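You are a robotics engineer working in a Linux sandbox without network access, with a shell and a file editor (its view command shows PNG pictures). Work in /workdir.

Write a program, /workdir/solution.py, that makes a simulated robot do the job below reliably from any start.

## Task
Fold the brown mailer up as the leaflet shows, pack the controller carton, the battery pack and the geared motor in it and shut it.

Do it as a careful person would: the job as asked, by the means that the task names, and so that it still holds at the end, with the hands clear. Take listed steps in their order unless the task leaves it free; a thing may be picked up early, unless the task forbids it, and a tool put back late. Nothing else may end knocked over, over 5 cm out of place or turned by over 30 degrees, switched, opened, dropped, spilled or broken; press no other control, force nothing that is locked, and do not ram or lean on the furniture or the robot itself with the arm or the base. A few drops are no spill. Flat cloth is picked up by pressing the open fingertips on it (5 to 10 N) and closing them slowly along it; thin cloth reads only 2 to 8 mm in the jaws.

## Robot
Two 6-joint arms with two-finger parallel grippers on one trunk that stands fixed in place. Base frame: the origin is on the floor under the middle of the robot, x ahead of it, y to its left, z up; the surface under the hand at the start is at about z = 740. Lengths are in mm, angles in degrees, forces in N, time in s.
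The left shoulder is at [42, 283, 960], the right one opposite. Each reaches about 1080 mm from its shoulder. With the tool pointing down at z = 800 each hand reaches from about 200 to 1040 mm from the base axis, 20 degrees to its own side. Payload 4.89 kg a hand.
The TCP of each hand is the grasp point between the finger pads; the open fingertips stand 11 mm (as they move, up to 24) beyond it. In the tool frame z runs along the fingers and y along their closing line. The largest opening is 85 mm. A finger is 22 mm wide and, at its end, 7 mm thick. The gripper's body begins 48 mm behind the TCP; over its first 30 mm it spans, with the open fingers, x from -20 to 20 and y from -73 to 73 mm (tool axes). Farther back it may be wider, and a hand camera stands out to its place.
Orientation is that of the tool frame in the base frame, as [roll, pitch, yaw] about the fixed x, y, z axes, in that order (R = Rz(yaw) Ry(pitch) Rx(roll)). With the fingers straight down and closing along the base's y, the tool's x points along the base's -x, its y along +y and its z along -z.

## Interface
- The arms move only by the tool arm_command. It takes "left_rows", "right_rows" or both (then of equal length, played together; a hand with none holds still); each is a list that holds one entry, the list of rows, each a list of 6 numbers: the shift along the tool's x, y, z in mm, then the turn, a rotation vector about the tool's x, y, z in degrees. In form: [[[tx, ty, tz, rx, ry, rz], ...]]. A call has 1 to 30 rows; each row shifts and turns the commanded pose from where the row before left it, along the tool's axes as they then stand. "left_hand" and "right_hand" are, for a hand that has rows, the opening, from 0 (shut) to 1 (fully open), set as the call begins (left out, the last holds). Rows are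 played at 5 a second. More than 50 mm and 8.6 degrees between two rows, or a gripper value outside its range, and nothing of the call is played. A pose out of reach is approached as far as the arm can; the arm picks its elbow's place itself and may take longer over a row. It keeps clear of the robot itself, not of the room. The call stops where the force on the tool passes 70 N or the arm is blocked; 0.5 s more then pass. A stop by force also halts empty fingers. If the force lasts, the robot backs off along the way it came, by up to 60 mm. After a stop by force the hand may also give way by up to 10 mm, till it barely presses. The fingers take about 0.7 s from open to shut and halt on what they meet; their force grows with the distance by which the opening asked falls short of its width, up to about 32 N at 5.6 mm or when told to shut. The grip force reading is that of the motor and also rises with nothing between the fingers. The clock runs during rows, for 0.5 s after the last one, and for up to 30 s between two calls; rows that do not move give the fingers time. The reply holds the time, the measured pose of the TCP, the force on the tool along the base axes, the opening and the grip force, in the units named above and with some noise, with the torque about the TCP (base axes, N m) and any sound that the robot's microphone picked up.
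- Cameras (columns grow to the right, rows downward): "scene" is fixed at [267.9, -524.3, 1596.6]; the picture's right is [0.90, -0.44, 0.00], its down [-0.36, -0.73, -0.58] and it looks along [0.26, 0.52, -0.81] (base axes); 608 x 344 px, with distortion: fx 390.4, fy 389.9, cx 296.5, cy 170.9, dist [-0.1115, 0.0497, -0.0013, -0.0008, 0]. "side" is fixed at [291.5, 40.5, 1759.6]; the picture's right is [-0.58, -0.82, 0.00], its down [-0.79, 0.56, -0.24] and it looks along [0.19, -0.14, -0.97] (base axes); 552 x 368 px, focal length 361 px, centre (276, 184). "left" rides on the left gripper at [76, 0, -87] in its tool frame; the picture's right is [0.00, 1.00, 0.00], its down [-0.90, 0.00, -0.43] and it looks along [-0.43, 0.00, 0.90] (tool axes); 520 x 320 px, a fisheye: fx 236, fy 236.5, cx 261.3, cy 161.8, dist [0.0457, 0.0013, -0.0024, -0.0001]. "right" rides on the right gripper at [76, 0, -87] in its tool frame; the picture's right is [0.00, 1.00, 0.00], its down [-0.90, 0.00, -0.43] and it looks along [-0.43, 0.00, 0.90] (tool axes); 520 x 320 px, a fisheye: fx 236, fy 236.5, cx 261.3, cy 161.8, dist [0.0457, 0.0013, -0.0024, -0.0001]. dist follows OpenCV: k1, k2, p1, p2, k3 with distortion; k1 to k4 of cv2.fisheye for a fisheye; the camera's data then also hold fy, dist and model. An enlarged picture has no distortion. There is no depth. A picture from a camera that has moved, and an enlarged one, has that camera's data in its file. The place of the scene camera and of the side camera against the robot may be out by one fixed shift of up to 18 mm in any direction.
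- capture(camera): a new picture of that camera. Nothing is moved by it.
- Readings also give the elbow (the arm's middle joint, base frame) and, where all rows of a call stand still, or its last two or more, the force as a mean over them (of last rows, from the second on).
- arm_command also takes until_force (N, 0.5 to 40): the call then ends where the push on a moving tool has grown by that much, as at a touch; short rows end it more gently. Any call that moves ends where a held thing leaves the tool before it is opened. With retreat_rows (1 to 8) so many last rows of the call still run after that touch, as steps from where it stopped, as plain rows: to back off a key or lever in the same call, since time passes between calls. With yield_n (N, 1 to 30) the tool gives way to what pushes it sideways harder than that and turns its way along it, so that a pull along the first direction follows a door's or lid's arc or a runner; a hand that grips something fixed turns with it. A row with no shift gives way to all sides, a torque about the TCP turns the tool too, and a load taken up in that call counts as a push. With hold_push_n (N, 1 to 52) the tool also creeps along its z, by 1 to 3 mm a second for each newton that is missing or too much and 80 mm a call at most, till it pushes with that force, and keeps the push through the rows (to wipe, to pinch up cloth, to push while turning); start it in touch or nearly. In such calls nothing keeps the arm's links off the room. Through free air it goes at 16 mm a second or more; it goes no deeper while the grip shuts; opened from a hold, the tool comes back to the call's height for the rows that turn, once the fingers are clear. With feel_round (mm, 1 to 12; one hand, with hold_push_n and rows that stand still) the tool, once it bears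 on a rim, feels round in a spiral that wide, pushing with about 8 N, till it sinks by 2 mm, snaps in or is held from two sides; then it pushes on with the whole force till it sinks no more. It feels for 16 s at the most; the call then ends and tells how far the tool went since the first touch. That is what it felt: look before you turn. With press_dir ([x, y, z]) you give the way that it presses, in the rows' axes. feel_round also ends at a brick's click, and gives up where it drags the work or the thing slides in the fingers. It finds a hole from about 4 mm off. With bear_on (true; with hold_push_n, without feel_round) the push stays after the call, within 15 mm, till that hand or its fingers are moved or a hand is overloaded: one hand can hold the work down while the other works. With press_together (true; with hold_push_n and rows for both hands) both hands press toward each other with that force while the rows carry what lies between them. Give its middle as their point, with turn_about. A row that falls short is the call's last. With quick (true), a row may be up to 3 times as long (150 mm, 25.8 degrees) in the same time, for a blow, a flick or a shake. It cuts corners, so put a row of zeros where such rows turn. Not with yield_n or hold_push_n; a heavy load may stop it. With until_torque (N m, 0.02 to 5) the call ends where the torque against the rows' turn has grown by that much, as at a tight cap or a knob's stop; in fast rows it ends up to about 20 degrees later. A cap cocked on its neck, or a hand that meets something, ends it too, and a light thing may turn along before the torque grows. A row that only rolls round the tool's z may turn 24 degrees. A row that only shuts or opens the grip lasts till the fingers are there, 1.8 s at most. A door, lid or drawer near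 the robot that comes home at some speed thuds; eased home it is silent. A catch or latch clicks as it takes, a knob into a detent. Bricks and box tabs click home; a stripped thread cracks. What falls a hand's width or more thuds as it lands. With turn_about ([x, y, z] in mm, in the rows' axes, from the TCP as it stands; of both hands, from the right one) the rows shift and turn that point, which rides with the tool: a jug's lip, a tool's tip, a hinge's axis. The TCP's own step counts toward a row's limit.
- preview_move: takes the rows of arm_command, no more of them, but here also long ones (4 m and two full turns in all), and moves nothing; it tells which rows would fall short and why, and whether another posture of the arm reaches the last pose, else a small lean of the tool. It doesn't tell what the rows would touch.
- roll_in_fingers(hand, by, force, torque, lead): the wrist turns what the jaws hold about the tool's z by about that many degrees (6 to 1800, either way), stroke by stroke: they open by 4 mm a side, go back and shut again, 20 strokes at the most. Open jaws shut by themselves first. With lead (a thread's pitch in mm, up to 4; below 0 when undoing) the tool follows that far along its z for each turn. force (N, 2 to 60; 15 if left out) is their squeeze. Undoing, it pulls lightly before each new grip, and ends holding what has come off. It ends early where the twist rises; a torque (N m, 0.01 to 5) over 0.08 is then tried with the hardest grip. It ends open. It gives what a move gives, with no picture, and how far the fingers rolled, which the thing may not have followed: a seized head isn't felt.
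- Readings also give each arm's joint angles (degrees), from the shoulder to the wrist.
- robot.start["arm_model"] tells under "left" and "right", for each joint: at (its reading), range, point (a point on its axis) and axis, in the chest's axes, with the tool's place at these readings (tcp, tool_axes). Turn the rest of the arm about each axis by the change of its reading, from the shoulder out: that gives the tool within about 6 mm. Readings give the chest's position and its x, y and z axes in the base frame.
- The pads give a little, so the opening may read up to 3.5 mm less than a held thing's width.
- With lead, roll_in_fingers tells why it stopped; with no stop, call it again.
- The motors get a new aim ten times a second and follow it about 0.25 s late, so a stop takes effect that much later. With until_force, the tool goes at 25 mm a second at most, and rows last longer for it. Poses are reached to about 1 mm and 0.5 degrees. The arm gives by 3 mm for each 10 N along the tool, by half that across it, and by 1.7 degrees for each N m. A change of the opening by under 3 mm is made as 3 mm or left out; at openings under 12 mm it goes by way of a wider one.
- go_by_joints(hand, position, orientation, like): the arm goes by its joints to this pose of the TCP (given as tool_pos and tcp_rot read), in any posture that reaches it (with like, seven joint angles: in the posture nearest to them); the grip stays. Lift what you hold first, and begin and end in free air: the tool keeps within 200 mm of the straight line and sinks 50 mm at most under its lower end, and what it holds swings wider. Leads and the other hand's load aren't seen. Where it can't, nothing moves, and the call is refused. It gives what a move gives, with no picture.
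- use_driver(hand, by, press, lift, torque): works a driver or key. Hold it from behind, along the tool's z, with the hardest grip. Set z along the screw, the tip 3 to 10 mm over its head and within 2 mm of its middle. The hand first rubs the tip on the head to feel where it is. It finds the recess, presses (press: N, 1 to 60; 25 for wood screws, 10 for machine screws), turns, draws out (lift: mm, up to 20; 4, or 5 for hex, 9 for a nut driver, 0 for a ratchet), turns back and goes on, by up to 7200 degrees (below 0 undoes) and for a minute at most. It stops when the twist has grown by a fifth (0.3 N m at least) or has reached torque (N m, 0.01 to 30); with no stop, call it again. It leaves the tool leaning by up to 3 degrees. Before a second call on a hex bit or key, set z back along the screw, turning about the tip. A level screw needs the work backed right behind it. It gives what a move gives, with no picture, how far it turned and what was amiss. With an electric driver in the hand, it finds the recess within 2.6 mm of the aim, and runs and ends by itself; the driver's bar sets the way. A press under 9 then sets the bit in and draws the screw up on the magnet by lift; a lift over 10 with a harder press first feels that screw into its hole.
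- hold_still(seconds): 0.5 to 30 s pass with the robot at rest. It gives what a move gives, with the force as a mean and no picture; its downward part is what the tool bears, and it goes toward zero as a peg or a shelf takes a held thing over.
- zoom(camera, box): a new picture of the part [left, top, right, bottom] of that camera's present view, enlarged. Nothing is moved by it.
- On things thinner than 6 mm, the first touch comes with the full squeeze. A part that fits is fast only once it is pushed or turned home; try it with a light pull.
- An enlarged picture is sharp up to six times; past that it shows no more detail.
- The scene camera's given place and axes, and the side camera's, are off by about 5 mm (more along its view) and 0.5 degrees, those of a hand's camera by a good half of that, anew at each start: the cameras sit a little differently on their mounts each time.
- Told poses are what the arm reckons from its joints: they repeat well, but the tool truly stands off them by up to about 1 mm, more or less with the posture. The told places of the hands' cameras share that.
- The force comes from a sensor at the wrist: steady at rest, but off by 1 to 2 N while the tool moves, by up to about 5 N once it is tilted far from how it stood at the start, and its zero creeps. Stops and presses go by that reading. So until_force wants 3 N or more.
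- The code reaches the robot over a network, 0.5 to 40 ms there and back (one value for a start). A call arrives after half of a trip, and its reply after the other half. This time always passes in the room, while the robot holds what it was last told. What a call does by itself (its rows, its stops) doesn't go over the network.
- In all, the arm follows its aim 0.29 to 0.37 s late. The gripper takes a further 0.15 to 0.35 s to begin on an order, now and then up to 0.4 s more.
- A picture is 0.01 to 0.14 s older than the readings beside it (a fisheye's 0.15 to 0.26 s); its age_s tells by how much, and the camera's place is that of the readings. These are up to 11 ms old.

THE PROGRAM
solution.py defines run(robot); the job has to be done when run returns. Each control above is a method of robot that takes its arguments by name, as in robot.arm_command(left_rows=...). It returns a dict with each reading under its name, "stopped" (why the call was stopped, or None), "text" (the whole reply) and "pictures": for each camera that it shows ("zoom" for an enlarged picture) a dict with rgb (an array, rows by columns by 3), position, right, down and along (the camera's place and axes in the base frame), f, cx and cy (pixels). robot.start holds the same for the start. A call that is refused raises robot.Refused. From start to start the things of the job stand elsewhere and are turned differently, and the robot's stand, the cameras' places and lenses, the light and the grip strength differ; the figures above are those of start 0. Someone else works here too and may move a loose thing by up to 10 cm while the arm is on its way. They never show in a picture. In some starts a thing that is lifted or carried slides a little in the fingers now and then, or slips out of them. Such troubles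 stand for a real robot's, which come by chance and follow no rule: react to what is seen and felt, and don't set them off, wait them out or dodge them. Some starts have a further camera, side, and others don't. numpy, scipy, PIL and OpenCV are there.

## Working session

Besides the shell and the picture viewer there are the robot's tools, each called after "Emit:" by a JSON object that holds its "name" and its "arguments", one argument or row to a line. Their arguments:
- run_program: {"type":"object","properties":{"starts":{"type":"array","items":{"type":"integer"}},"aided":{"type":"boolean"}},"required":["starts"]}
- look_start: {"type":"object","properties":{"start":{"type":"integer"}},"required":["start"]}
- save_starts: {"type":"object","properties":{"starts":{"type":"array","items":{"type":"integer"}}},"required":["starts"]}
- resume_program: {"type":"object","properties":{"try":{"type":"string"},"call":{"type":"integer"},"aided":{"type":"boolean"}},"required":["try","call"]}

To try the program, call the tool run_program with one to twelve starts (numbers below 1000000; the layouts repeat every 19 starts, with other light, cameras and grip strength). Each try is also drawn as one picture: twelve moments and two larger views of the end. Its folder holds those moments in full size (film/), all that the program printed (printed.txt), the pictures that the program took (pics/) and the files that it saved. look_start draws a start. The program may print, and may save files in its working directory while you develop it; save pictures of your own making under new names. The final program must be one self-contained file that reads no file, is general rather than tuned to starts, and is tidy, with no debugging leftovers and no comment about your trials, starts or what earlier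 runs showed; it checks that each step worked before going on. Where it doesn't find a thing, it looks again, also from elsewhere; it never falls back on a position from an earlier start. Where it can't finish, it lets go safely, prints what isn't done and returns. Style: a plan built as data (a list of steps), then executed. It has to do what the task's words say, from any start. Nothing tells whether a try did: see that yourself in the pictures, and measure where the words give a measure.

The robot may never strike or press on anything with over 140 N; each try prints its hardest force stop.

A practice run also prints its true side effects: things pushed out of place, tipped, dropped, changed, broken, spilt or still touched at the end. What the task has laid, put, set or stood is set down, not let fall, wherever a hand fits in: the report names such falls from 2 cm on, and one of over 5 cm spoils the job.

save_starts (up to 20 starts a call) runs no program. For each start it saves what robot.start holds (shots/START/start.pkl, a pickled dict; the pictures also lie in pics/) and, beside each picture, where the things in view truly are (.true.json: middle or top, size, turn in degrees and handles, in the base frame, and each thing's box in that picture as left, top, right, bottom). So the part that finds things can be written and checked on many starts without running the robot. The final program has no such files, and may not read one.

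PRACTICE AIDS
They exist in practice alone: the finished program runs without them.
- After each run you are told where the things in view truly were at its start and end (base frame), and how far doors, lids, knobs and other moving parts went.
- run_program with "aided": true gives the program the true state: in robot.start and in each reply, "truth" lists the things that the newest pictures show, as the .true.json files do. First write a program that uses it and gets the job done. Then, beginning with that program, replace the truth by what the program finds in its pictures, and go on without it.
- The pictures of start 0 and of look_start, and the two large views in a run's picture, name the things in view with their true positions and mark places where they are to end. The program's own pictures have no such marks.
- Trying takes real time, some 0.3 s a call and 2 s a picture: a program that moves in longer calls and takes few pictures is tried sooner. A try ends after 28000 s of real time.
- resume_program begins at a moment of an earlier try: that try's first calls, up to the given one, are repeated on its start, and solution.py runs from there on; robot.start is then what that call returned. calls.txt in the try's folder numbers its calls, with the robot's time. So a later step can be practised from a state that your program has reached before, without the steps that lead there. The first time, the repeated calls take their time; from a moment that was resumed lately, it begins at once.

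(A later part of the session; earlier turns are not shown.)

```bash
cd /workdir/dev; ls; cat lib0.py; echo ------; cat lib1.py
```

```text
D.pkl
e1.py
e10.py
e11.py
e12.py
e13.py
e14.py
e15.py
e16.py
e17.py
e18.py
e19.py
e2.py
e20.py
e21.py
e22.py
e23.py
e24.py
e25.py
e26.py
e27.py
e3.py
e4.py
e5.py
e6.py
e7.py
e8.py
e9.py
geo.py
kin.py
lib0.py
lib1.py
ortho.py
sheet.py
t1.py
t2.py
t3.py
t4.py
t5.py
t6.py
t7.py
import numpy as np, cv2, math, time, pickle
from scipy.spatial.transform import Rotation as Rot
np.set_printoptions(precision=1, suppress=True, linewidth=160)

def pose(p, R=None):
    T = np.eye(4); T[:3, 3] = p
    if R is not None: T[:3, :3] = R
    return T
def rot(axis, deg):
    a = np.asarray(axis, float)
    return Rot.from_rotvec(a / np.linalg.norm(a) * math.radians(deg)).as_matrix()
X, Y, Z = np.eye(3)
DOWN = np.diag([-1., 1., -1.])
def down(yaw=0): return rot(Z, yaw) @ DOWN
def inv(T): return pose(-T[:3, :3].T @ T[:3, 3], T[:3, :3].T)
def step(A, B):
    D = inv(A) @ B
    return np.r_[D[:3, 3], np.degrees(Rot.from_matrix(D[:3, :3]).as_rotvec())]
def blend(A, B, s):
    r = Rot.from_matrix(A[:3, :3].T @ B[:3, :3]).as_rotvec()
    return pose(A[:3, 3] * (1 - s) + B[:3, 3] * s, A[:3, :3] @ Rot.from_rotvec(r * s).as_matrix())
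def densify(A, targets, mm, deg):
    out = []
    for B in targets:
        d = step(A, B)
        n = max(1, math.ceil(max(np.linalg.norm(d[:3]) / mm, np.linalg.norm(d[3:]) / deg)))
        out += [blend(A, B, (i + 1) / n) for i in range(n)]
        A = B
    return out

class Halt(Exception): pass
class Rig:
    def __init__(s, robot):
        s.verb = 130; s.seen = set(); s.strict = True; s.robot = robot; s.r = robot.start
        s.cmd = {h: s.tcp(h) for h in ("left", "right")}
    def tcp(s, h):
        return pose(s.r[h + "_tool_pos"], Rot.from_euler("xyz", s.r[h + "_tcp_rot"], degrees=True).as_matrix())
    def force(s, h): return np.array(s.r[h + "_force"])
    def move(s, left=None, right=None, mm=40, deg=8, grip=None, sync=False, **kw):
        paths = {}
        for h, t in (("left", left), ("right", right)):
            if t is not None:
                if sync: s.cmd[h] = s.tcp(h)
                paths[h] = densify(s.cmd[h], t if isinstance(t, list) else [t], mm, deg)
        n = max(map(len, paths.values()))
        for h in paths: paths[h] += [paths[h][-1]] * (n - len(paths[h]))
        for i in range(0, n, 30):
            a = dict(kw)
            for h, p in paths.items():
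                rows = []
                for B in p[i:i + 30]:
                    rows.append([float(v) for v in step(s.cmd[h], B)]); s.cmd[h] = B
                a[h + "_rows"] = [rows]
                if grip is not None:
                    g = grip.get(h) if isinstance(grip, dict) else grip
                    if g is not None: a[h + "_hand"] = float(np.clip(g / 85, 0, 1))
            s.r = s.robot.arm_command(**a)
            if "out of reach" in s.r["text"]:
                print([t for t in s.r["text"].split("\n") if "out of reach" in t]); raise Halt
            for k in paths:
                if np.linalg.norm(s.force(k)) < 5 and np.linalg.norm((s.tcp(k) - s.cmd[k])[:3, 3]) > 4 and not s.r["stopped"]: print("   resync", k); s.cmd[k] = s.tcp(k)
            if s.r["stopped"]:
                if s.verb: print("   stopped:", s.r["stopped"][:s.verb])
                for h in (paths if "until_force" in kw else s.cmd): s.cmd[h] = s.tcp(h)
                if "left the tool" in s.r["stopped"]: return s.move(left, right, mm, deg, grip, **kw) if not (isinstance(left, list) or isinstance(right, list)) else None
                if s.strict and "until_force" not in kw: raise Halt
                break
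        return s.r
    def show(s, tag="", M=np.eye(4)):
        o = f"{tag} t={s.r['time']}"
        for h in ("left", "right"):
            o += f" | {h[0]} {(inv(M) @ s.tcp(h))[:3,3]} err {(s.tcp(h)-s.cmd[h])[:3,3]} F {M[:3,:3].T @ s.force(h)} w {s.r[h+'_gripper_width']}"
        print(o)
def truth(r): return {t["name"].replace("brown mailer ", ""): t for t in r.get("truth", [])}
def angles(r): return {n: t["now"] for n, t in truth(r).items() if "now" in t}
def true_frame(r):
    T = truth(r); m = T["brown mailer"]; yaw = m["yaw"] + 90
    return pose([m["centre"][0], m["centre"][1], 740], rot(Z, yaw))
def tip_len(w): return 11 + math.sqrt(57.5 ** 2 - (37 - (85.4 - w) / 2) ** 2) - 44
def at(M, p, R, off=(0, 0, 24.2)):
    """TCP pose that puts the tool point `off` at p (mailer frame)."""
    return M @ pose(np.asarray(p, float) - R @ np.asarray(off, float), R)

def short(r, *names):
    a = angles(r)
    return " ".join(f"{''.join(w[0] for w in n.split())}={v:.0f}" for n, v in sorted(a.items()) if abs(v) >= 1) + f"  box {truth(r)['brown mailer']['centre']} {truth(r)['brown mailer']['yaw']} tilt {truth(r)['brown mailer']['tilt']}"
def one(g, h, M, off=(0, 0, 24.2)):
    p = (inv(M) @ g.tcp(h) @ np.r_[off, 1])[:3]; c = (inv(M) @ g.cmd[h] @ np.r_[off, 1])[:3]
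    return f"{h[0]} p{p} e{p - c} F{M[:3,:3].T @ g.force(h)}"

def run(robot):
    g = Rig(robot)
    try: main(g)
    except Halt: say(g, true_frame(g.r), "halt", left=MID, right=MID)
------
def tool(yaw=0, lx=0, ly=0): return rot(X, -ly) @ rot(Y, lx) @ down(yaw)
def cs(a): return math.cos(math.radians(a)), math.sin(math.radians(a))
TIP = 24.2
FRONT, BACK, MID = (-11, 0, TIP), (11, 0, TIP), (0, 0, TIP)
SIDE = {"left": 1, "right": -1}; OTHER = {"left": "right", "right": "left"}
def put(M, s, p, R, off=MID):
    """Pose given for the left side (s=1), mirrored for s=-1."""
    S = np.diag([1., s, 1]); return M @ pose(S @ (np.asarray(p, float) - R @ np.asarray(off, float)), S @ R @ S)
def chain(tb, tl):
    return np.array([59 + 65 * cs(tb)[0] + 114.6 * cs(tb + tl)[0], 0, 1.4 + 65 * cs(tb)[1] + 114.6 * cs(tb + tl)[1]])
LOG = []
def say(g, M, tag, **offs):
    o = ""
    for h, off in offs.items():
        p = (inv(M) @ g.tcp(h) @ np.r_[off, 1])[:3]; c = (inv(M) @ g.cmd[h] @ np.r_[off, 1])[:3]; f = M[:3, :3].T @ g.force(h)
        o += f" {h[0]}({p[0]:.0f},{p[1]:.0f},{p[2]:.0f}) e{np.round(p - c).astype(int)} F{np.round(f).astype(int)} w{g.r[h + '_gripper_width']:.0f}"
    T = truth(g.r); b = T.get("brown mailer"); a = angles(g.r)
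    o += " | " + " ".join(f"{''.join(w[0] for w in n.split())}={v:.0f}" for n, v in sorted(a.items()) if abs(v) >= 2)
    if b: q = (inv(M) @ np.r_[b["centre"], 1])[:3]; o += f" @{q[0]:.0f},{q[1]:.0f},{q[2]:.0f},{b['yaw'] + 90 - math.degrees(math.atan2(M[1, 0], M[0, 0])):.0f} t{b['tilt']}"
    snd = [x for x in g.r["text"].split("\n") if not x.startswith(("left", "right", "chest", "time", "stopped"))]
    print(f"{g.r['time']:.0f} {tag}{o}", *snd)
def flick(g, M, h, hinge, d, L, y, want=13):
    """Friction lift of a flat flap; returns the hinge's X as felt."""
    off = (11 * d, 0, TIP); P = lambda r, z: at(M, [hinge + d * r, y, z], tool(4, lx=-2 * d), off)
    for attempt in range(3):
        g.move(**{h: [P(L + 6, 40), P(L + 6, 6)]}, mm=25); g.move(**{h: P(L + 4, -1)}, mm=4)
        f0 = M[:3, 0] @ g.force(h); r = L - 2
        for k in range(5):
            g.move(**{h: P(r, -1)}, mm=2); f = d * (M[:3, 0] @ g.force(h) - f0)
            if f > want - 2: break
            r -= min(3.5, (want - f) / 2.5)
        e = d * ((inv(M) @ g.tcp(h) @ np.r_[off, 1])[0] - hinge) - L
        arc = lambda a, q: P(e + (r - e + q) * cs(a)[0], -1 + (r - e + q) * cs(a)[1])
        g.move(**{h: [arc(24, 1), arc(46, .5), arc(62, 0)]}); F = M[:3, :3].T @ g.force(h); say(g, M, f"lift r={r:.1f} e={e:.1f} f={f:.0f}", **{h: off})
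        g.move(**{h: [P(32, L + 6), P(L + 4, L + 4)]})
        if d * F[0] - d * f0 > 2.2: break
    return e * d
def front_wall(g, M):
    RH = tool(90, ly=40); hp = np.array([35, 30, 3.]); y = 28
    H = lambda z: at(M, hp + [0, 0, z], RH, FRONT)
    g.move(left=H(60), right=at(M, [-130, y, 60], tool(4, lx=2), FRONT), grip=0)
    g.move(left=H(5), mm=20); g.move(left=H(-15), mm=4)
    e = flick(g, M, "right", -59, -1, 64.5, y)
    P = lambda x, z: at(M, [x + e, y, z], tool(4), FRONT)
    arc = lambda a, r, z0=-1: P(-59 - r * cs(a)[0], z0 + r * cs(a)[1])
    g.move(right=[P(-128, 40), P(-126, 8)])
    g.move(right=[P(-116, 12), P(-105, 26), P(-88, 38), P(-72, 43), P(-57, 45)] + [arc(a, 45, 2.5) for a in (110, 125, 135, 141)])
    g.r = g.robot.hold_still(seconds=5); say(g, M, "held", right=FRONT)
    g.move(right=[arc(115, 45, 2.5), P(-80, 48), P(-100, 90), P(-100, 130)], left=[H(0), H(20), H(90)]); say(g, M, "off")
CLAMP = tool(-90, ly=12)
def clamp_pose(M, s, z, y=45, x=-59): return put(M, s, [x, y, z], CLAMP)
def clamp(g, M, h, y=45, press=True):
    s = SIDE[h]
    g.move(**{h: clamp_pose(M, s, 95, y + 18, -66)}, grip=44)
    g.move(**{h: [clamp_pose(M, s, 30, y + 4, -64), clamp_pose(M, s, 9, y)]}, mm=20)
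    g.move(**{h: [clamp_pose(M, s, 9, y)] * 3}, grip=0)
    if press: g.move(**{h: clamp_pose(M, s, -1, y)}, mm=4)
    say(g, M, "clamp", **{h: MID})
def unclamp(g, M, h, y=45):
    s = SIDE[h]
    g.move(**{h: clamp_pose(M, s, 8, y)}, mm=5)
    g.move(**{h: [clamp_pose(M, s, 8, y)] * 3 + [clamp_pose(M, s, 95, y + 18, -63)]}, grip=36)
def back_wall(g, M):
    y = 30
    g.move(right=[at(M, [-60, -170, 150], tool(0)), at(M, [150, -120, 120], tool(0))])
    clamp(g, M, "left", y, False)
    M = M @ pose([-30, 0, 0])
    g.move(left=[clamp_pose(M, 1, 9, y), clamp_pose(M, 1, -1, y)], right=at(M, [303, y, 40], tool(0), BACK), mm=20); say(g, M, "drag", left=MID)
    e = flick(g, M, "right", 238.6, 1, 58, y); say(g, M, "flicked", left=MID)
    w = 64; Q = lambda x, z: at(M, [x, y, z], tool(90), (0, -w / 2, tip_len(w)))
    g.move(right=Q(298, 70), grip=0)
    g.move(right=[Q(298, 40), Q(298, 7)], grip=w, mm=20)
    g.move(right=[Q(289, 9), Q(281, 18), Q(270, 26), Q(262, 22)]); say(g, M, "scoop", right=MID)
    HN = (0, 0, TIP + 3.1); S = lambda tb, tl, lean=0: at(M, chain(tb, tl) + [0, y, 0], tool(90, lx=-lean), HN)
    g.move(right=pose(Z * 3) @ S(0, 0), mm=6, grip=30)
    g.move(right=[S(0, 0)] * 3, grip=0); say(g, M, "pinch", right=HN)
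    unclamp(g, M, "left", y)
    w2 = 50; RF = tool(-90, ly=35); F = (11, 0, tip_len(w2)); fp = np.array([-15, 146, 3.]); H = lambda dy, z: at(M, fp + [0, dy, z], RF, F)
    g.move(left=[H(20, 90), H(5, 30), H(0, 5)], grip=w2, mm=25)
    g.move(left=H(0, -11), mm=4); say(g, M, "flap", left=F)
    for seq in ([(0, 12), (0, 25), (10, 25), (20, 25), (30, 25)], [(t, 25) for t in (40, 50, 60, 70, 80, 90)], [(100, 25, 8), (110, 25, 16), (120, 22, 24)], [(128, 20, 30), (134, 18, 33), (139, 17, 35)]):
        g.move(right=[S(*s) for s in seq]); say(g, M, seq[-1], right=HN)
    g.r = g.robot.hold_still(seconds=5); say(g, M, "held", right=HN, left=F)
    g.move(right=[S(128, 18, 28), S(118, 14, 20), S(108, 10, 12), S(98, 6, 5), S(88, 3, 0), S(84, 0, 0)]); say(g, M, "back", right=HN)
    g.move(right=[S(84, 0)] * 3, grip=40)
    g.move(right=pose(Z * 80) @ S(84, 0), left=H(30, 50)); say(g, M, "free")
EARS = {1: (tool(0, -12, 45), [(102, 141), (88, 139), (54, 134), (32, 120), (24, 97), (28.5, 78), (38, 60)]),
        0: (tool(0, 10, 25), [(-92, 130), (-76, 130), (-52, 132), (-31, 122), (-19, 100), (-18.4, 80), (-27.7, 62)])}
def ear(g, M, h, back):
    s = SIDE[h]; R, path = EARS[back]; E = lambda p, d=(0, 0, 0): put(M, s, np.add([*p, 26], d), R)
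    g.move(**{h: [E(path[0], (0, 60, 80)), E(path[0], (0, 25, 8)), E(path[0])]}, grip=0)
    g.move(**{h: [E(p) for p in path[1:4]]}, mm=16); say(g, M, "ear 60", **{h: MID})
    g.move(**{h: [E(p) for p in path[4:]]}, mm=16)
    g.r = g.robot.hold_still(seconds=4); say(g, M, "ear held", **{h: MID})
    g.move(**{h: [E(p) for p in path[-2:2:-1]] + [E(path[3], (0, 30, 20)), E(path[3], (0, 70, 80))]}, mm=20); say(g, M, "ear free")
def side_point(phi, psi, r=42):
    e = lambda a: np.array(cs(a))
    return np.array([93.2, 1.4]) + 65.1 * e(phi) + 6.7 * e(phi + psi / 2) + r * e(phi + psi) + 1.4 * e(phi + psi - 90)
def side_wall(g, M, h):
    s = SIDE[h]; o = OTHER[h]
    U = lambda p, tilt, w: put(M, s, [0, *p], tool(0, -4, tilt), (0, -w / 2, tip_len(w)))
    L = lambda p, tilt, w: put(M, s, [0, *p], tool(0, -4, tilt), (0, w / 2, tip_len(w)))
    def rolled(a):
        R = rot(X, s * a); c = np.array([0, -s * 94., 0]); return M @ pose(c - R @ c, R)
    g.move(**{h: [U((235, 110), 40, 40), U((240, 38), 40, 40)]}, grip=40)
    g.move(**{o: [clamp_pose(rolled(a), -s, 9) for a in (0, 5, 10, 14)]}); say(g, M, "rolled", **{o: MID})
    g.move(**{h: U((197, 38), 40, 40)}); say(g, M, "under", **{h: MID})
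    g.move(**{o: [clamp_pose(rolled(a), -s, 9) for a in (9, 4, 0)], h: U((194, 46), 40, 40)})
    g.move(**{o: clamp_pose(M, -s, 0)}, mm=4); say(g, M, "down", **{h: MID, o: MID})
    w = 55
    g.move(**{h: [U(side_point(*a), t, w) for a, t in (((32, 8), 42), ((45, 16), 45), ((60, 24), 48))]}, grip=w); say(g, M, "60", **{h: MID})
    g.move(**{h: [U(side_point(75, 34), 50, w), L((103, 52), 52, w), L((95.5, 48), 50, w)]}); say(g, M, "90", **{h: MID})
    for seq in ((42, 34, 26), (18, 10, 2)):
        g.move(**{h: [L((95.2, 48), t, w) for t in seq]}); say(g, M, seq[-1], **{h: MID})
    for w, z in ((44, 36), (30, 28), (18, 25)):
        g.move(**{h: [L((95.2, z), 0, w)] * 2}, grip=w); say(g, M, w, **{h: MID})
    g.move(**{h: [L((94.6, 25), 0, 9.5)] * 4}, grip=0); say(g, M, "pinch", **{h: MID}); print(g.r["text"][-200:])
    g.move(**{h: [L((94.6, 25), 0, 9.5)] * 3}, grip=30); say(g, M, "open", **{h: MID})
    g.move(**{h: [L((94.6, 95), 0, 9.5), L((160, 130), 20, 9.5)]}); say(g, M, "free", **{o: MID})
def hinge(p, axis, a):
    R = rot(axis, a); p = np.asarray(p, float); return pose(p - R @ p, R)
def ear_grip(M, s, bw, d=(0, 0, 0)):
    """Pose that pinches the folded back ear with the back wall at bw."""
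    H = hinge([59, 0, 1.4], Y, 90 - bw); T = H @ at(np.eye(4), [24, 90.5, 19], tool(0, -24))
    return put(M, s, T[:3, 3] + d, T[:3, :3], (0, 0, 0))
def hold_ear(g, M, h):
    s = SIDE[h]; G = lambda *a: ear_grip(M, s, *a)
    g.move(**{h: [G(72, (-10, 10, 110))]}, grip=40)
    g.move(**{h: [G(72, (-5, 2, 40)), G(72)]}, mm=20)
    g.move(**{h: [G(72)] * 3}, grip=0); say(g, M, "ear pinch", **{h: MID})
    g.move(**{h: [G(a) for a in (78, 84, 90, 95)]}); say(g, M, "upright", **{h: MID})
    return G(95)
def wrap(g, M, h):
    s = SIDE[h]; o = OTHER[h]
    U = lambda p, tilt, w: put(M, s, [0, *p], tool(0, -4, tilt), (0, -w / 2, tip_len(w)))
    L = lambda p, tilt, w: put(M, s, [0, *p], tool(0, -4, tilt), (0, w / 2, tip_len(w)))
    w = 55
    g.move(**{h: [L((200, 130), 40, w), L((165, 48), 40, w)]}, grip=w)
    g.move(**{h: [L((125, 45), 40, w), L((103, 48), 40, w), L((95.5, 48), 36, w)]}, mm=15); say(g, M, "90", **{h: MID})
    for seq in ((30, 22), (15, 8, 2)):
        g.move(**{h: [L((95.2, 48), t, w) for t in seq]}); say(g, M, seq[-1], **{h: MID, o: MID})
    for w, z in ((44, 36), (30, 28), (18, 25)):
        g.move(**{h: [L((95.2, z), 0, w)] * 2}, grip=w); say(g, M, w, **{h: MID})
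    g.move(**{h: [L((94.6, 25), 0, 9.5)] * 4}, grip=0); say(g, M, "pinch", **{h: MID, o: MID})
    g.move(**{h: [L((94.6, 25), 0, 9.5)] * 3}, grip=30); say(g, M, "open", **{h: MID})
    g.move(**{h: [L((94.6, 95), 0, 9.5), L((160, 130), 20, 9.5)]}); say(g, M, "free", **{o: MID})
def side_wall(g, M, h, hold):
    s = SIDE[h]; o = OTHER[h]; w = 55
    U = lambda p, tilt, w=w: put(M, s, [0, *p], tool(0, -4, tilt), (0, -w / 2, tip_len(w)))
    L = lambda p, tilt, w=w: put(M, s, [0, *p], tool(0, -4, tilt), (0, w / 2, tip_len(w)))
    H = lambda a, dz=0: pose([0, 0, dz]) @ M @ hinge([0, -s * 94, 0], X, s * a) @ inv(M) @ hold
    g.move(**{h: [U((232, 130), 28), U((232, 88), 28)]}, grip=w)
    g.move(**{o: [H(a) for a in (0, 7, 14, 20)]}); say(g, M, "rolled", **{o: MID})
    g.move(**{h: [U((215, 88), 30), U((203, 100), 33)]}, mm=10); say(g, M, "under", **{h: MID})
    g.move(**{o: [H(a) for a in (15, 10, 5, 0)], h: [U((195, 103), 35), U((189, 101), 37), U((181, 95), 38), U((173, 88), 40)]})
    g.move(**{o: H(0, -11)}, mm=4); say(g, M, "down", **{h: MID, o: MID})
    g.move(**{h: [U((153, 100), 42), U((131, 109), 44), U((111, 112), 46), U((92, 112), 48), U((66, 102), 50)]}); say(g, M, "up", **{h: MID})
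    for seq in ((46, 40, 33), (26, 19, 12), (6, 0)):
        g.move(**{h: [L((95.4, 50), t) for t in seq]}); say(g, M, seq[-1], **{h: MID})
    for w, z in ((44, 36), (30, 28), (18, 25)):
        g.move(**{h: [L((95.2, z), 0, w)] * 2}, grip=w); say(g, M, w, **{h: MID})
    g.move(**{h: [L((94.6, 25), 0, 9.5)] * 4}, grip=0); say(g, M, "pinch", **{h: MID, o: MID})
    g.move(**{h: [L((94.6, 25), 0, 9.5)] * 3}, grip=30); say(g, M, "open", **{h: MID})

def lean_lid(g, M, h):
    s = SIDE[h]; P = lambda a, dz=0: put(M, s, [59 + 100 * cs(a)[1] - 13, -50, 66 + 100 * cs(a)[0] + dz], tool(0, -10, 30))
    g.move(**{h: [put(M, s, [-10, 170, 200], tool(0, -12, 8)), P(-30)]}, grip=0)
    g.move(**{h: [P(a) for a in (-15, 0, 15, 30, 42, 52)]})
    g.r = g.robot.hold_still(seconds=2); say(g, M, "lid", **{h: MID, OTHER[h]: MID})
    g.move(**{h: [P(35), P(15), P(-5), put(M, s, [0, 170, 200], tool(0, -12, 8))]}); say(g, M, "lid free")
def UP(M, s, p, tilt, w=55): return put(M, s, [0, *p], tool(0, -4, tilt), (0, -w / 2, tip_len(w)))
def LO(M, s, p, tilt, w=55): return put(M, s, [0, *p], tool(0, -4, tilt), (0, w / 2, tip_len(w)))
ARC = [((173, 88), 40), ((153, 100), 42), ((131, 109), 44), ((111, 112), 46), ((92, 112), 48), ((66, 102), 50)]
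def pre_lift(g, M, h, hold):
    s = SIDE[h]; o = OTHER[h]; U = lambda *a: UP(M, s, *a)
    H = lambda a, dz=0: pose([0, 0, dz]) @ M @ hinge([0, -s * 94, 0], X, s * a) @ inv(M) @ hold
    g.move(**{h: [U((232, 130), 28), U((232, 88), 28)]}, grip=55)
    g.move(**{o: [H(a) for a in (0, 7, 14, 20)]}); say(g, M, "rolled", **{o: MID})
    g.move(**{h: [U((215, 88), 30), U((203, 100), 33)]}, mm=10)
    g.move(**{o: [H(a) for a in (15, 10, 5, 0)], h: [U((195, 103), 35), U((189, 101), 37), U((181, 95), 38), U((173, 88), 40)]})
    g.move(**{o: H(0, -9)}, mm=4); say(g, M, "down", **{h: MID, o: MID})
    g.move(**{h: [U(*a) for a in ARC[1:5]]}); say(g, M, "up", **{h: MID})
def back_off(g, M, h):
    s = SIDE[h]; U = lambda *a: UP(M, s, *a)
    g.r = g.robot.hold_still(seconds=2)
    g.move(**{h: [U(*a) for a in ARC[3::-1]] + [U((200, 80), 36)]}); say(g, M, "rest", **{h: MID})
def press_ears(g, M, h):
    s = SIDE[h]; P = lambda x, z, w: put(M, s, [x, 90, z], tool(-90), (0, 0, tip_len(w)))
    g.move(**{h: [P(-20, 130, 70), P(0, 100, 70), P(4, 74, 70)]}, grip=70)
    g.move(**{h: P(4, 64, 70)}, mm=4); say(g, M, "touch", **{h: MID})
    g.move(**{h: [P(2, 63, 70)] * 2}, grip=52); say(g, M, "52", **{h: MID})
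    g.move(**{h: [P(0, 56, 36)] * 2}, grip=36); say(g, M, "36", **{h: MID})
    g.move(**{h: P(0, 49, 36)}, mm=4); say(g, M, "pressed", **{h: MID})
def wrap(g, M, h):
    s = SIDE[h]; o = OTHER[h]; U = lambda *a: UP(M, s, *a); L = lambda *a: LO(M, s, *a)
    for seq in ((46, 40, 33), (26, 19, 12), (6, 0)):
        g.move(**{h: [L((95.4, 50), t) for t in seq]}); say(g, M, seq[-1], **{h: MID})
    for w, z in ((44, 36), (30, 28), (18, 25)):
        g.move(**{h: [L((95.2, z), 0, w)] * 2}, grip=w); say(g, M, w, **{h: MID})
    g.move(**{h: [L((94.6, 25), 0, 9.5)] * 4}, grip=0); say(g, M, "pinch", **{h: MID, o: MID})
    g.move(**{h: [L((94.6, 25), 0, 9.5)] * 3}, grip=30); say(g, M, "open", **{h: MID})
def project(c, P):
    d = np.asarray(P, float) - c["position"]; x, y, z = d @ c["right"], d @ c["down"], d @ c["along"]
    if c.get("model") == "fisheye":
        r = np.hypot(x, y); th = np.arctan2(r, z); k = c["dist"]; t2 = th * th
        s = th * (1 + t2 * (k[0] + t2 * (k[1] + t2 * (k[2] + t2 * k[3])))) / np.maximum(r, 1e-9); x, y = x * s, y * s
    else:
        x, y = x / z, y / z
        if "dist" in c:
            k1, k2, p1, p2, k3 = c["dist"]; r2 = x * x + y * y; s = 1 + r2 * (k1 + r2 * (k2 + r2 * k3))
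            x, y = x * s + 2 * p1 * x * y + p2 * (r2 + 2 * x * x), y * s + p1 * (r2 + 2 * y * y) + 2 * p2 * x * y
    return np.stack([c["f"] * x + c["cx"], c.get("fy", c["f"]) * y + c["cy"]], -1)
def peek(g, M, cam, p, half=50):
    c = g.robot.capture(camera=cam)["pictures"][cam]; u, v = project(c, (M @ np.r_[p, 1])[:3]); H, W = c["rgb"].shape[:2]
    u = int(np.clip(u, half * 1.6, W - half * 1.6)); v = int(np.clip(v, half, H - half))
    g.robot.zoom(camera=cam, box=[int(u - half * 1.6), v - half, int(u + half * 1.6), v + half])
def fine(g):
    a = angles(g.r); print("   ", " ".join(f"{''.join(w[0] for w in n.split())}={v}" for n, v in sorted(a.items()) if abs(v) > 10), [l for l in g.r["text"].split("\n") if "click" in l or "sound" in l or "heard" in l])
def angles(r):
    T = truth(r); a = {n: t["now"] for n, t in T.items() if "now" in t}
    if "brown mailer" not in T: return a
    ex = true_frame(r)[:3, 0]
    def slope(names, sg):
        v = [T[n]["axis"] for n in names if n in T]
        if not v: return None
        v = [np.array(x) * (1 if x[2] > 0 else -1) for x in v if abs(x[2]) > .2]
        return round(float(np.mean([math.degrees(math.atan2(x[2], sg * x @ ex)) for x in v])), 1) if v else None
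    for w, sg in (("back", 1), ("front", -1)):
        b = slope([f"left {w} ear", f"right {w} ear"], sg)
        if b is not None: a.setdefault(w + " wall", b)
    b = slope(["left lid wing", "right lid wing"], 1)
    if b is not None and "back wall" in a: a.setdefault("lid", round(b - a["back wall"], 1))
    return a
def press_ears(g, M, h):
    s = SIDE[h]; P = lambda x, z, w: put(M, s, [x, 90, z], tool(-90), (0, 0, tip_len(w)))
    g.move(**{h: [P(-20, 140, 76), P(0, 100, 76), P(4, 74, 76)]}, grip=76)
    g.move(**{h: P(4, 63, 76)}, mm=4)
    g.move(**{h: [P(2, 60, 54)] * 2}, grip=54)
    g.move(**{h: [P(0, 53, 36)] * 2}, grip=36); say(g, M, "36", **{h: MID})
    return lambda: g.move(**{h: [P(0, 75, 36), P(-25, 140, 36)]})
def EARTIPS(M, s, z): return put(M, s, [0, 90.5, z], tool(0, -7), (0, 0, TIP - 15))
def lean_lid(g, M, h, y=-15):
    s = SIDE[h]; P = lambda a, dz=0: put(M, s, [59 + 100 * cs(a)[1] - 13, y, 66 + 100 * cs(a)[0] + dz], tool(0, -10, 30))
    g.move(**{h: [put(M, s, [-15, 90, 180], tool(-30, -10, 20)), P(-30)]}, grip=0)
    g.move(**{h: [P(a) for a in (-15, 0, 15, 30, 42, 52)]})
    g.r = g.robot.hold_still(seconds=2); say(g, M, "lid", **{h: MID, OTHER[h]: MID})
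    g.move(**{h: [P(35), P(15), P(-5), P(-25)]}); say(g, M, "lid free")
```

```bash
cd /workdir/dev; for f in e13 e17 e19 e25 e26 e27; do echo "=== $f"; cat $f.py; done; ls ../runs | tail -15
```

```text
=== e13
def main(g):
    M = true_frame(g.r)
    front_wall(g, M); back_wall(g, true_frame(g.r))
    M = true_frame(g.r)
    g.move(right=[put(M, -1, [60, 150, 280], tool(-45, ly=10)), put(M, -1, [80, 220, 130], tool(0, -12, 45))], left=put(M, 1, [-66, 120, 120], CLAMP))
    clamp(g, M, "left")
    ear(g, M, "right", 1); ear(g, M, "right", 0)
    unclamp(g, M, "left"); g.move(left=put(M, 1, [-20, 220, 130], tool(0, -12, 45)))
    M = true_frame(g.r)
    clamp(g, M, "right")
    ear(g, M, "left", 1); ear(g, M, "left", 0)
    side_wall(g, M, "left")
=== e17
def main(g):
    M = true_frame(g.r); g.cmd["right"] = pose([0, 0, -9.5]) @ g.cmd["right"]
    pre_lift(g, M, "left", clamp_pose(M, -1, 9)); back_off(g, M, "left")
    unclamp(g, M, "right"); M = true_frame(g.r)
    press_ears(g, M, "right")
    g.move(left=[UP(M, 1, *a) for a in ARC]); say(g, M, "up", left=MID)
    wrap(g, M, "left")
=== e19
def main(g):
    M = true_frame(g.r); h = "right"; s = -1
    P = lambda x, z, w: put(M, s, [x, 90, z], tool(-90), (0, 0, tip_len(w)))
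    g.cmd[h] = P(0, 56, 36)
    for x, z in ((0, 54), (1, 54), (1, 53)):
        g.move(right=P(x, z, 36), mm=4); a = angles(g.r); say(g, M, f"pressed {a.get('front wall')} {a.get('back wall')}", **{h: MID})
    g.move(left=[UP(M, 1, *a) for a in ARC]); say(g, M, "up", left=MID)
    wrap(g, M, "left")
=== e25
def main(g):
    M = true_frame(g.r); h = "left"; s = 1; L = lambda *a: LO(M, s, *a); fine(g)
    P = lambda x, z, w: put(M, -1, [x, 90, z], tool(-90), (0, 0, tip_len(w)))
    g.move(left=[L((95.2, 44), 0, 50)] * 2, grip=50); fine(g)
    g.move(right=[P(0, 70, 36), P(-20, 110, 36)]); say(g, M, "lifted", left=MID); fine(g)
    E = lambda z: put(M, -1, [0, 92, z], tool(0, -7))
    g.move(right=[put(M, -1, [-20, 110, 110], tool(0, -7)), E(80), E(22)], grip=30)
    g.move(right=[E(22)] * 5, grip=0); say(g, M, "frozen", right=MID); fine(g)
    for w, z in ((44, 36), (30, 28), (18, 27)):
        g.move(**{h: [L((95.2, z), 0, w)] * 2}, grip=w); say(g, M, w, **{h: MID}); fine(g)
    g.move(**{h: [L((94.6, 27), 0, 9.5)] * 8}, grip=0); say(g, M, "pinch", **{h: MID}); fine(g)
    g.move(**{h: [L((94.6, 27), 0, 9.5)] * 4}, grip=30); say(g, M, "open", **{h: MID}); fine(g)
=== e26
def main(g):
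    M = true_frame(g.r); h = "left"; s = 1; L = lambda *a: LO(M, s, *a); fine(g)
    g.move(left=[pose([0, 0, 60]) @ g.cmd[h]]); fine(g)
    P = lambda z: put(M, s, [0, 88, z], tool(0, -4))
    g.move(left=[P(90), P(90), P(75)], grip=0)
    for z in (68, 66, 64, 62, 59, 56):
        g.move(left=P(z), mm=3); say(g, M, z, left=MID); fine(g)
    g.move(left=[P(70), P(100)]); say(g, M, "off", left=MID); fine(g)
    g.move(right=[g.cmd["right"]] * 4, grip=30); fine(g)
    g.move(right=pose([0, 0, 80]) @ g.cmd["right"]); fine(g)
=== e27
def main(g):
    M = true_frame(g.r); h = "left"; o = "right"; g.cmd[o] = clamp_pose(M, -1, 0)
    g.move(left=[UP(M, 1, (220, 150), 25), put(M, 1, [-20, 200, 170], tool(-45))])
    unclamp(g, M, o); M = true_frame(g.r)
    E = lambda z: EARTIPS(M, -1, z)
    g.move(right=[put(M, -1, [-40, 110, 130], tool(-45, -7)), E(110)], grip=30)
    away = press_ears(g, M, h); fine(g)
    g.move(right=[E(60), E(35)], mm=25); g.move(right=[E(35)] * 5, grip=0); say(g, M, "pinched", right=MID); fine(g)
    away(); fine(g)
    for z in (31, 27, 23, 19):
        g.move(right=E(z), mm=4); say(g, M, z, right=MID); fine(g)
    lean_lid(g, M, h); fine(g)
    F = lambda z: put(M, 1, [0, 0, z], tool(0, 0, 28), (0, -7, TIP))
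    g.move(left=[put(M, 1, [0, 45, 110], tool(0, 0, 28)), F(40), F(10)], mm=25); g.move(left=F(-12), mm=4); say(g, M, "floor", left=MID, right=MID)
    for z in (27, 32, 35, 37, 39, 41, 43, 45):
        g.move(right=E(z), mm=4); say(g, M, z, right=MID, left=MID); fine(g)
        if angles(g.r)["front wall"] < 86.8: break
031_start2
032_start2
033_start2
034_start2
035_start2
036_start2
037_start2
038_start2
039_start2
040_start2
041_start2
042_start2
043_start2
044_start2
045_start2
```

```bash
cd /workdir/dev; cat t7.py; cat geo.py; cat ../runs/034_start2/calls.txt | tail -20; cat sheet.py
```

```text
from geo import *
exec(open('lib1.py').read())
from scipy.optimize import minimize
M=np.eye(4)
Ps=[]
for ang in (92,86):
  a=dict(fw=ang,bw=ang,l=-25,lfe=85,lbe=85,rfe=90,rbe=90,low=45,lwt=3,liw=3,row=5)
  F=frames(a); Ps+=[(samples(n)@F[n].T) for n in PANELS if n!="base"]
P=np.vstack(Ps)
def cloud(T,w):
    o=[]
    for b,lo,hi in gboxes(w):
        g=np.stack(np.meshgrid(*[np.linspace(l,h,max(2,int((h-l)/7))) for l,h in zip(lo,hi)]),-1).reshape(-1,3); o.append(np.c_[g,np.ones(len(g))]@T.T)
    return np.vstack(o)
def dist(C,T,w):
    Q=(C@inv(T).T)[:,:3]; Q=Q[(np.abs(Q[:,1])<100)&(np.abs(Q[:,0])<125)]
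    return min((sdf(Q,lo,hi).min(),b) for b,lo,hi in gboxes(w)) if len(Q) else (99,'')
def ev(v,y,CB):
    x,yaw,lx,ly=v; R=tool(yaw,lx,ly)
    off=min([np.array([i*11,j*7,TIP]) for i in(-1,1) for j in(-1,1)],key=lambda o:(R@o)[2]); T=put(M,1,[x,y,3],R,off)
    return dist(P,T,0),dist(CB,T,0)
for bz in (27,38):
  CB=cloud(put(M,-1,[0,90.5,bz],tool(0,-3),(0,0,TIP-15)),3)
  for y in (0,10,20):
   for v0 in ((-15,-45,0,24),(15,45,0,24),(0,-80,0,25)):
    f=lambda v:-min(ev(v,y,CB)[0][0]-1.4,ev(v,y,CB)[1][0])
    r=minimize(f,v0,method="Nelder-Mead",options=dict(maxfev=90,initial_simplex=np.vstack([v0,np.array(v0)+np.diag([8,-12,6,5])])))
    print(bz,y,r.x,round(-r.fun,1),[d[1] for d in ev(r.x,y,CB)])
from lib0 import *
def mirror(half): return half + [(x, -y) for x, y in half[::-1]]
EAR = [(62, 90), (121, 90), (121, 112), (118, 127), (107, 145), (62, 145)]
WING = [(127, 82), (132, 101), (143, 118), (158, 131), (175, 137), (217, 137), (233, 90), (233, 82)]
PANELS = {"base": (None, None, None, mirror([(-59, 93.2), (59, 93.2)])),
  "fw": ("base", (-59, 0), (-1, 0), mirror([(-59, 90), (-123.5, 90), (-123.5, 11), (-118, 9), (-113, 3)])),
  "bw": ("base", (59, 0), (1, 0), mirror([(59, 90), (124, 90)])),
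  "l": ("bw", (124, 0), (1, 0), mirror([(124, 82), (238.6, 82)])),
  "tf": ("l", (238.6, 0), (1, 0), mirror([(238.6, 77), (275, 77), (286, 74), (294, 66), (296.6, 55)]))}
for n, s in (("l", 1), ("r", -1)):
    f = lambda poly, sx=1: [(sx * x, s * y) for x, y in poly]
    PANELS[n + "fe"] = ("fw", (0, s * 90), (0, s), f(EAR, -1))
    PANELS[n + "be"] = ("bw", (0, s * 90), (0, s), f(EAR))
    PANELS[n + "lw"] = ("l", (0, s * 82), (0, s), f(WING))
    PANELS[n + "ow"] = ("base", (0, s * 93.2), (0, s), f([(-59, 93.2), (59, 93.2), (59, 158.3), (-59, 158.3)]))
    PANELS[n + "wt"] = (n + "ow", (0, s * 158.3), (0, s), f([(-59, 158.3), (59, 158.3), (59, 165), (-59, 165)]))
    PANELS[n + "iw"] = (n + "wt", (0, s * 165), (0, s), f([(-56, 165), (56, 165), (54, 227.5), (-54, 227.5)]))
def frames(a):
    F = {}
    for n, (par, p, d, poly) in PANELS.items():
        if par is None: F[n] = np.eye(4); continue
        R = rot(np.cross([*d, 0], Z), a.get(n, 0)); p = np.array([*p, 1.4])
        F[n] = F[par] @ pose(p - R @ p, R)
    return F
def poly3(n, F): 
    P = np.array([(x, y, 1.4, 1) for x, y in PANELS[n][3]]); return (P @ F[n].T)[:, :3]
_S = {}
def samples(n):
    if n not in _S:
        P = np.array(PANELS[n][3], np.float32); lo, hi = P.min(0), P.max(0); o = []
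        for x in np.arange(lo[0], hi[0], 4):
            for y in np.arange(lo[1], hi[1], 4):
                if cv2.pointPolygonTest(P, (float(x), float(y)), False) >= 0: o.append((x, y))
        for A, B in zip(P, np.roll(P, -1, 0)):
            k = int(np.linalg.norm(B - A) / 2) + 1
            o += [tuple(A + (B - A) * i / k) for i in range(k)]
        _S[n] = np.array([(x, y, 1.4, 1) for x, y in o])
    return _S[n]
def gboxes(w):
    t = tip_len(w); B = []
    def box(n, x0, x1, y0, y1, z0, z1): B.append((n, np.array([min(x0, x1), min(y0, y1), min(z0, z1)]), np.array([max(x0, x1), max(y0, y1), max(z0, z1)])))
    for s in (1, -1):
        h = w / 2
        box("tip", -11, 11, s * h, s * (h + 7), t - 6, t); box("fing", -11, 11, s * h, s * (h + 12), t - 37, t - 6)
        for k in range(5):
            z1 = t - 37 - k * 9; yo = h + 30 + (max(63, h + 38) - h - 30) * k / 4
            yi = h + (8 - h) * k / 4 if h > 8 else h + (8 - h) * k / 4
            box("link", -14 if k < 2 else -20, 14 if k < 2 else 20, s * yi, s * yo, z1 - 9, z1)
    box("palm", -20, 20, -45, 45, -100, -46); box("knuck", -20, 20, -66, 66, -80, -52)
    box("body", -36, 36, -36, 36, -200, -98); box("cam", 62, 100, -20, 20, -115, -80); box("brk", 30, 62, -20, 20, -118, -95)
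    box("aux", -57, -32, -19, 19, -120, -82); box("wrist", -45, 45, -45, 45, -290, -150)
    return B
def sdf(P, lo, hi):
    q = np.abs(P - (lo + hi) / 2) - (hi - lo) / 2
def corners(lo, hi): return np.array([[(lo, hi)[i][0], (lo, hi)[j][1], (lo, hi)[k][2], 1] for i in (0, 1) for j in (0, 1) for k in (0, 1)])
def clear(T, w, a, lim=6):
    F = frames(a); Ti = inv(T); out = []
    for n in PANELS:
        P = (samples(n) @ (Ti @ F[n]).T)[:, :3]; best = {}
        for b, lo, hi in gboxes(w): best[b] = min(best.get(b, 1e9), sdf(P, lo, hi).min() - 1.4)
        out += [f"{n}/{b}:{d:.0f}" for b, d in best.items() if d < lim]
    z = min(((corners(lo, hi) @ T.T)[:, 2].min(), b) for b, lo, hi in gboxes(w))
    if z[0] < lim: out.append(f"table/{z[1]}:{z[0]:.0f}")
    return " ".join(out)
def between(T1, w1, T2, w2):
    best = (1e9,)
    for b1, lo, hi in gboxes(w1):
        g = np.stack(np.meshgrid(*[np.linspace(l, h, max(2, int((h - l) / 8))) for l, h in zip(lo, hi)]), -1).reshape(-1, 3)
        P = (np.c_[g, np.ones(len(g))] @ (inv(T2) @ T1).T)[:, :3]
        for b2, l2, h2 in gboxes(w2): best = min(best, (round(sdf(P, l2, h2).min()), b1, b2))
    return best
def draw(a, tools, az=-30, el=25, size=(420, 340), sc=.8, c=(20, 0, 90)):
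    V = rot(X, -(90 - el)) @ rot(Z, 90 - az); F = frames(a); faces = []
    for n in PANELS: faces.append((poly3(n, F), (90, 150, 200)))
    for (T, w), col in zip(tools, ((200, 120, 90), (110, 190, 110))):
        for b, lo, hi in gboxes(w):
            C = (corners(lo, hi) @ T.T)[:, :3]
            for q in ((0, 1, 3, 2), (4, 5, 7, 6), (0, 1, 5, 4), (2, 3, 7, 6), (0, 2, 6, 4), (1, 3, 7, 5)): faces.append((C[list(q)], col))
    W, H = size; im = np.full((H, W, 3), 255, np.uint8); zb = np.full((H, W), -1e9); gx, gy = np.meshgrid(np.arange(W), np.arange(H))
    for P, col in faces:
        Q = (P - c) @ V.T * sc; uv = np.c_[Q[:, 0] + W / 2, H / 2 - Q[:, 1]]
        m = np.zeros((H, W), np.uint8); cv2.fillPoly(m, [np.int32(uv)], 1); cv2.polylines(m, [np.int32(uv)], True, 2)
        k = np.linalg.lstsq(np.c_[uv, np.ones(len(uv))], Q[:, 2], rcond=None)[0]; z = np.clip(k[0] * gx + k[1] * gy + k[2], Q[:, 2].min(), Q[:, 2].max())
        s = (m > 0) & (z > zb - .3); sh = .55 + .45 / math.sqrt(1 + k[0] ** 2 + k[1] ** 2)
        im[s] = np.array(col) * sh; im[s & (m == 2)] = 30; zb[s] = z[s]
    return im
94 181.4 s arm_command
95 182.8 s arm_command
96 185.3 s hold_still
97 187.7 s arm_command
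98 188.7 s arm_command
99 190.9 s arm_command
100 192.3 s arm_command
101 193.6 s arm_command
102 194.6 s arm_command
103 196.2 s arm_command
104 197.8 s arm_command
105 199.6 s arm_command
106 200.8 s arm_command
107 202.0 s arm_command
108 203.0 s arm_command
109 204.0 s arm_command
110 205.5 s arm_command
111 207.1 s arm_command
112 208.5 s arm_command
113 210.3 s arm_command
import sys,glob
from PIL import Image, ImageDraw
# sheet.py run cols scale pattern...
run=sys.argv[1]
d=sorted(glob.glob('/workdir/runs/*'))[-1] if run=='last' else glob.glob(f'/workdir/runs/{int(run):03d}_*')[0]
cols=int(sys.argv[2]); sc=float(sys.argv[3])
fs=[]
for p in sys.argv[4:]: fs+=sorted(glob.glob(f'{d}/{p}.png'))
fs=[f for f in fs if '/000_' not in f or '000' in ' '.join(sys.argv[4:])]
ims=[Image.open(f).convert('RGB') for f in fs]
ims=[im.resize((int(im.width*sc),int(im.height*sc)),Image.LANCZOS) for im in ims]
w=max(i.width for i in ims); h=max(i.height for i in ims)
W=Image.new('RGB',(w*cols,h*((len(ims)+cols-1)//cols)))
for i,(f,im) in enumerate(zip(fs,ims)):
    ImageDraw.Draw(im).text((4,4),f.split('/')[-1],fill=(255,255,0)); W.paste(im,((i%cols)*w,(i//cols)*h))
W.save('/workdir/pics/sheet.png'); print(d,len(ims),W.size)
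```

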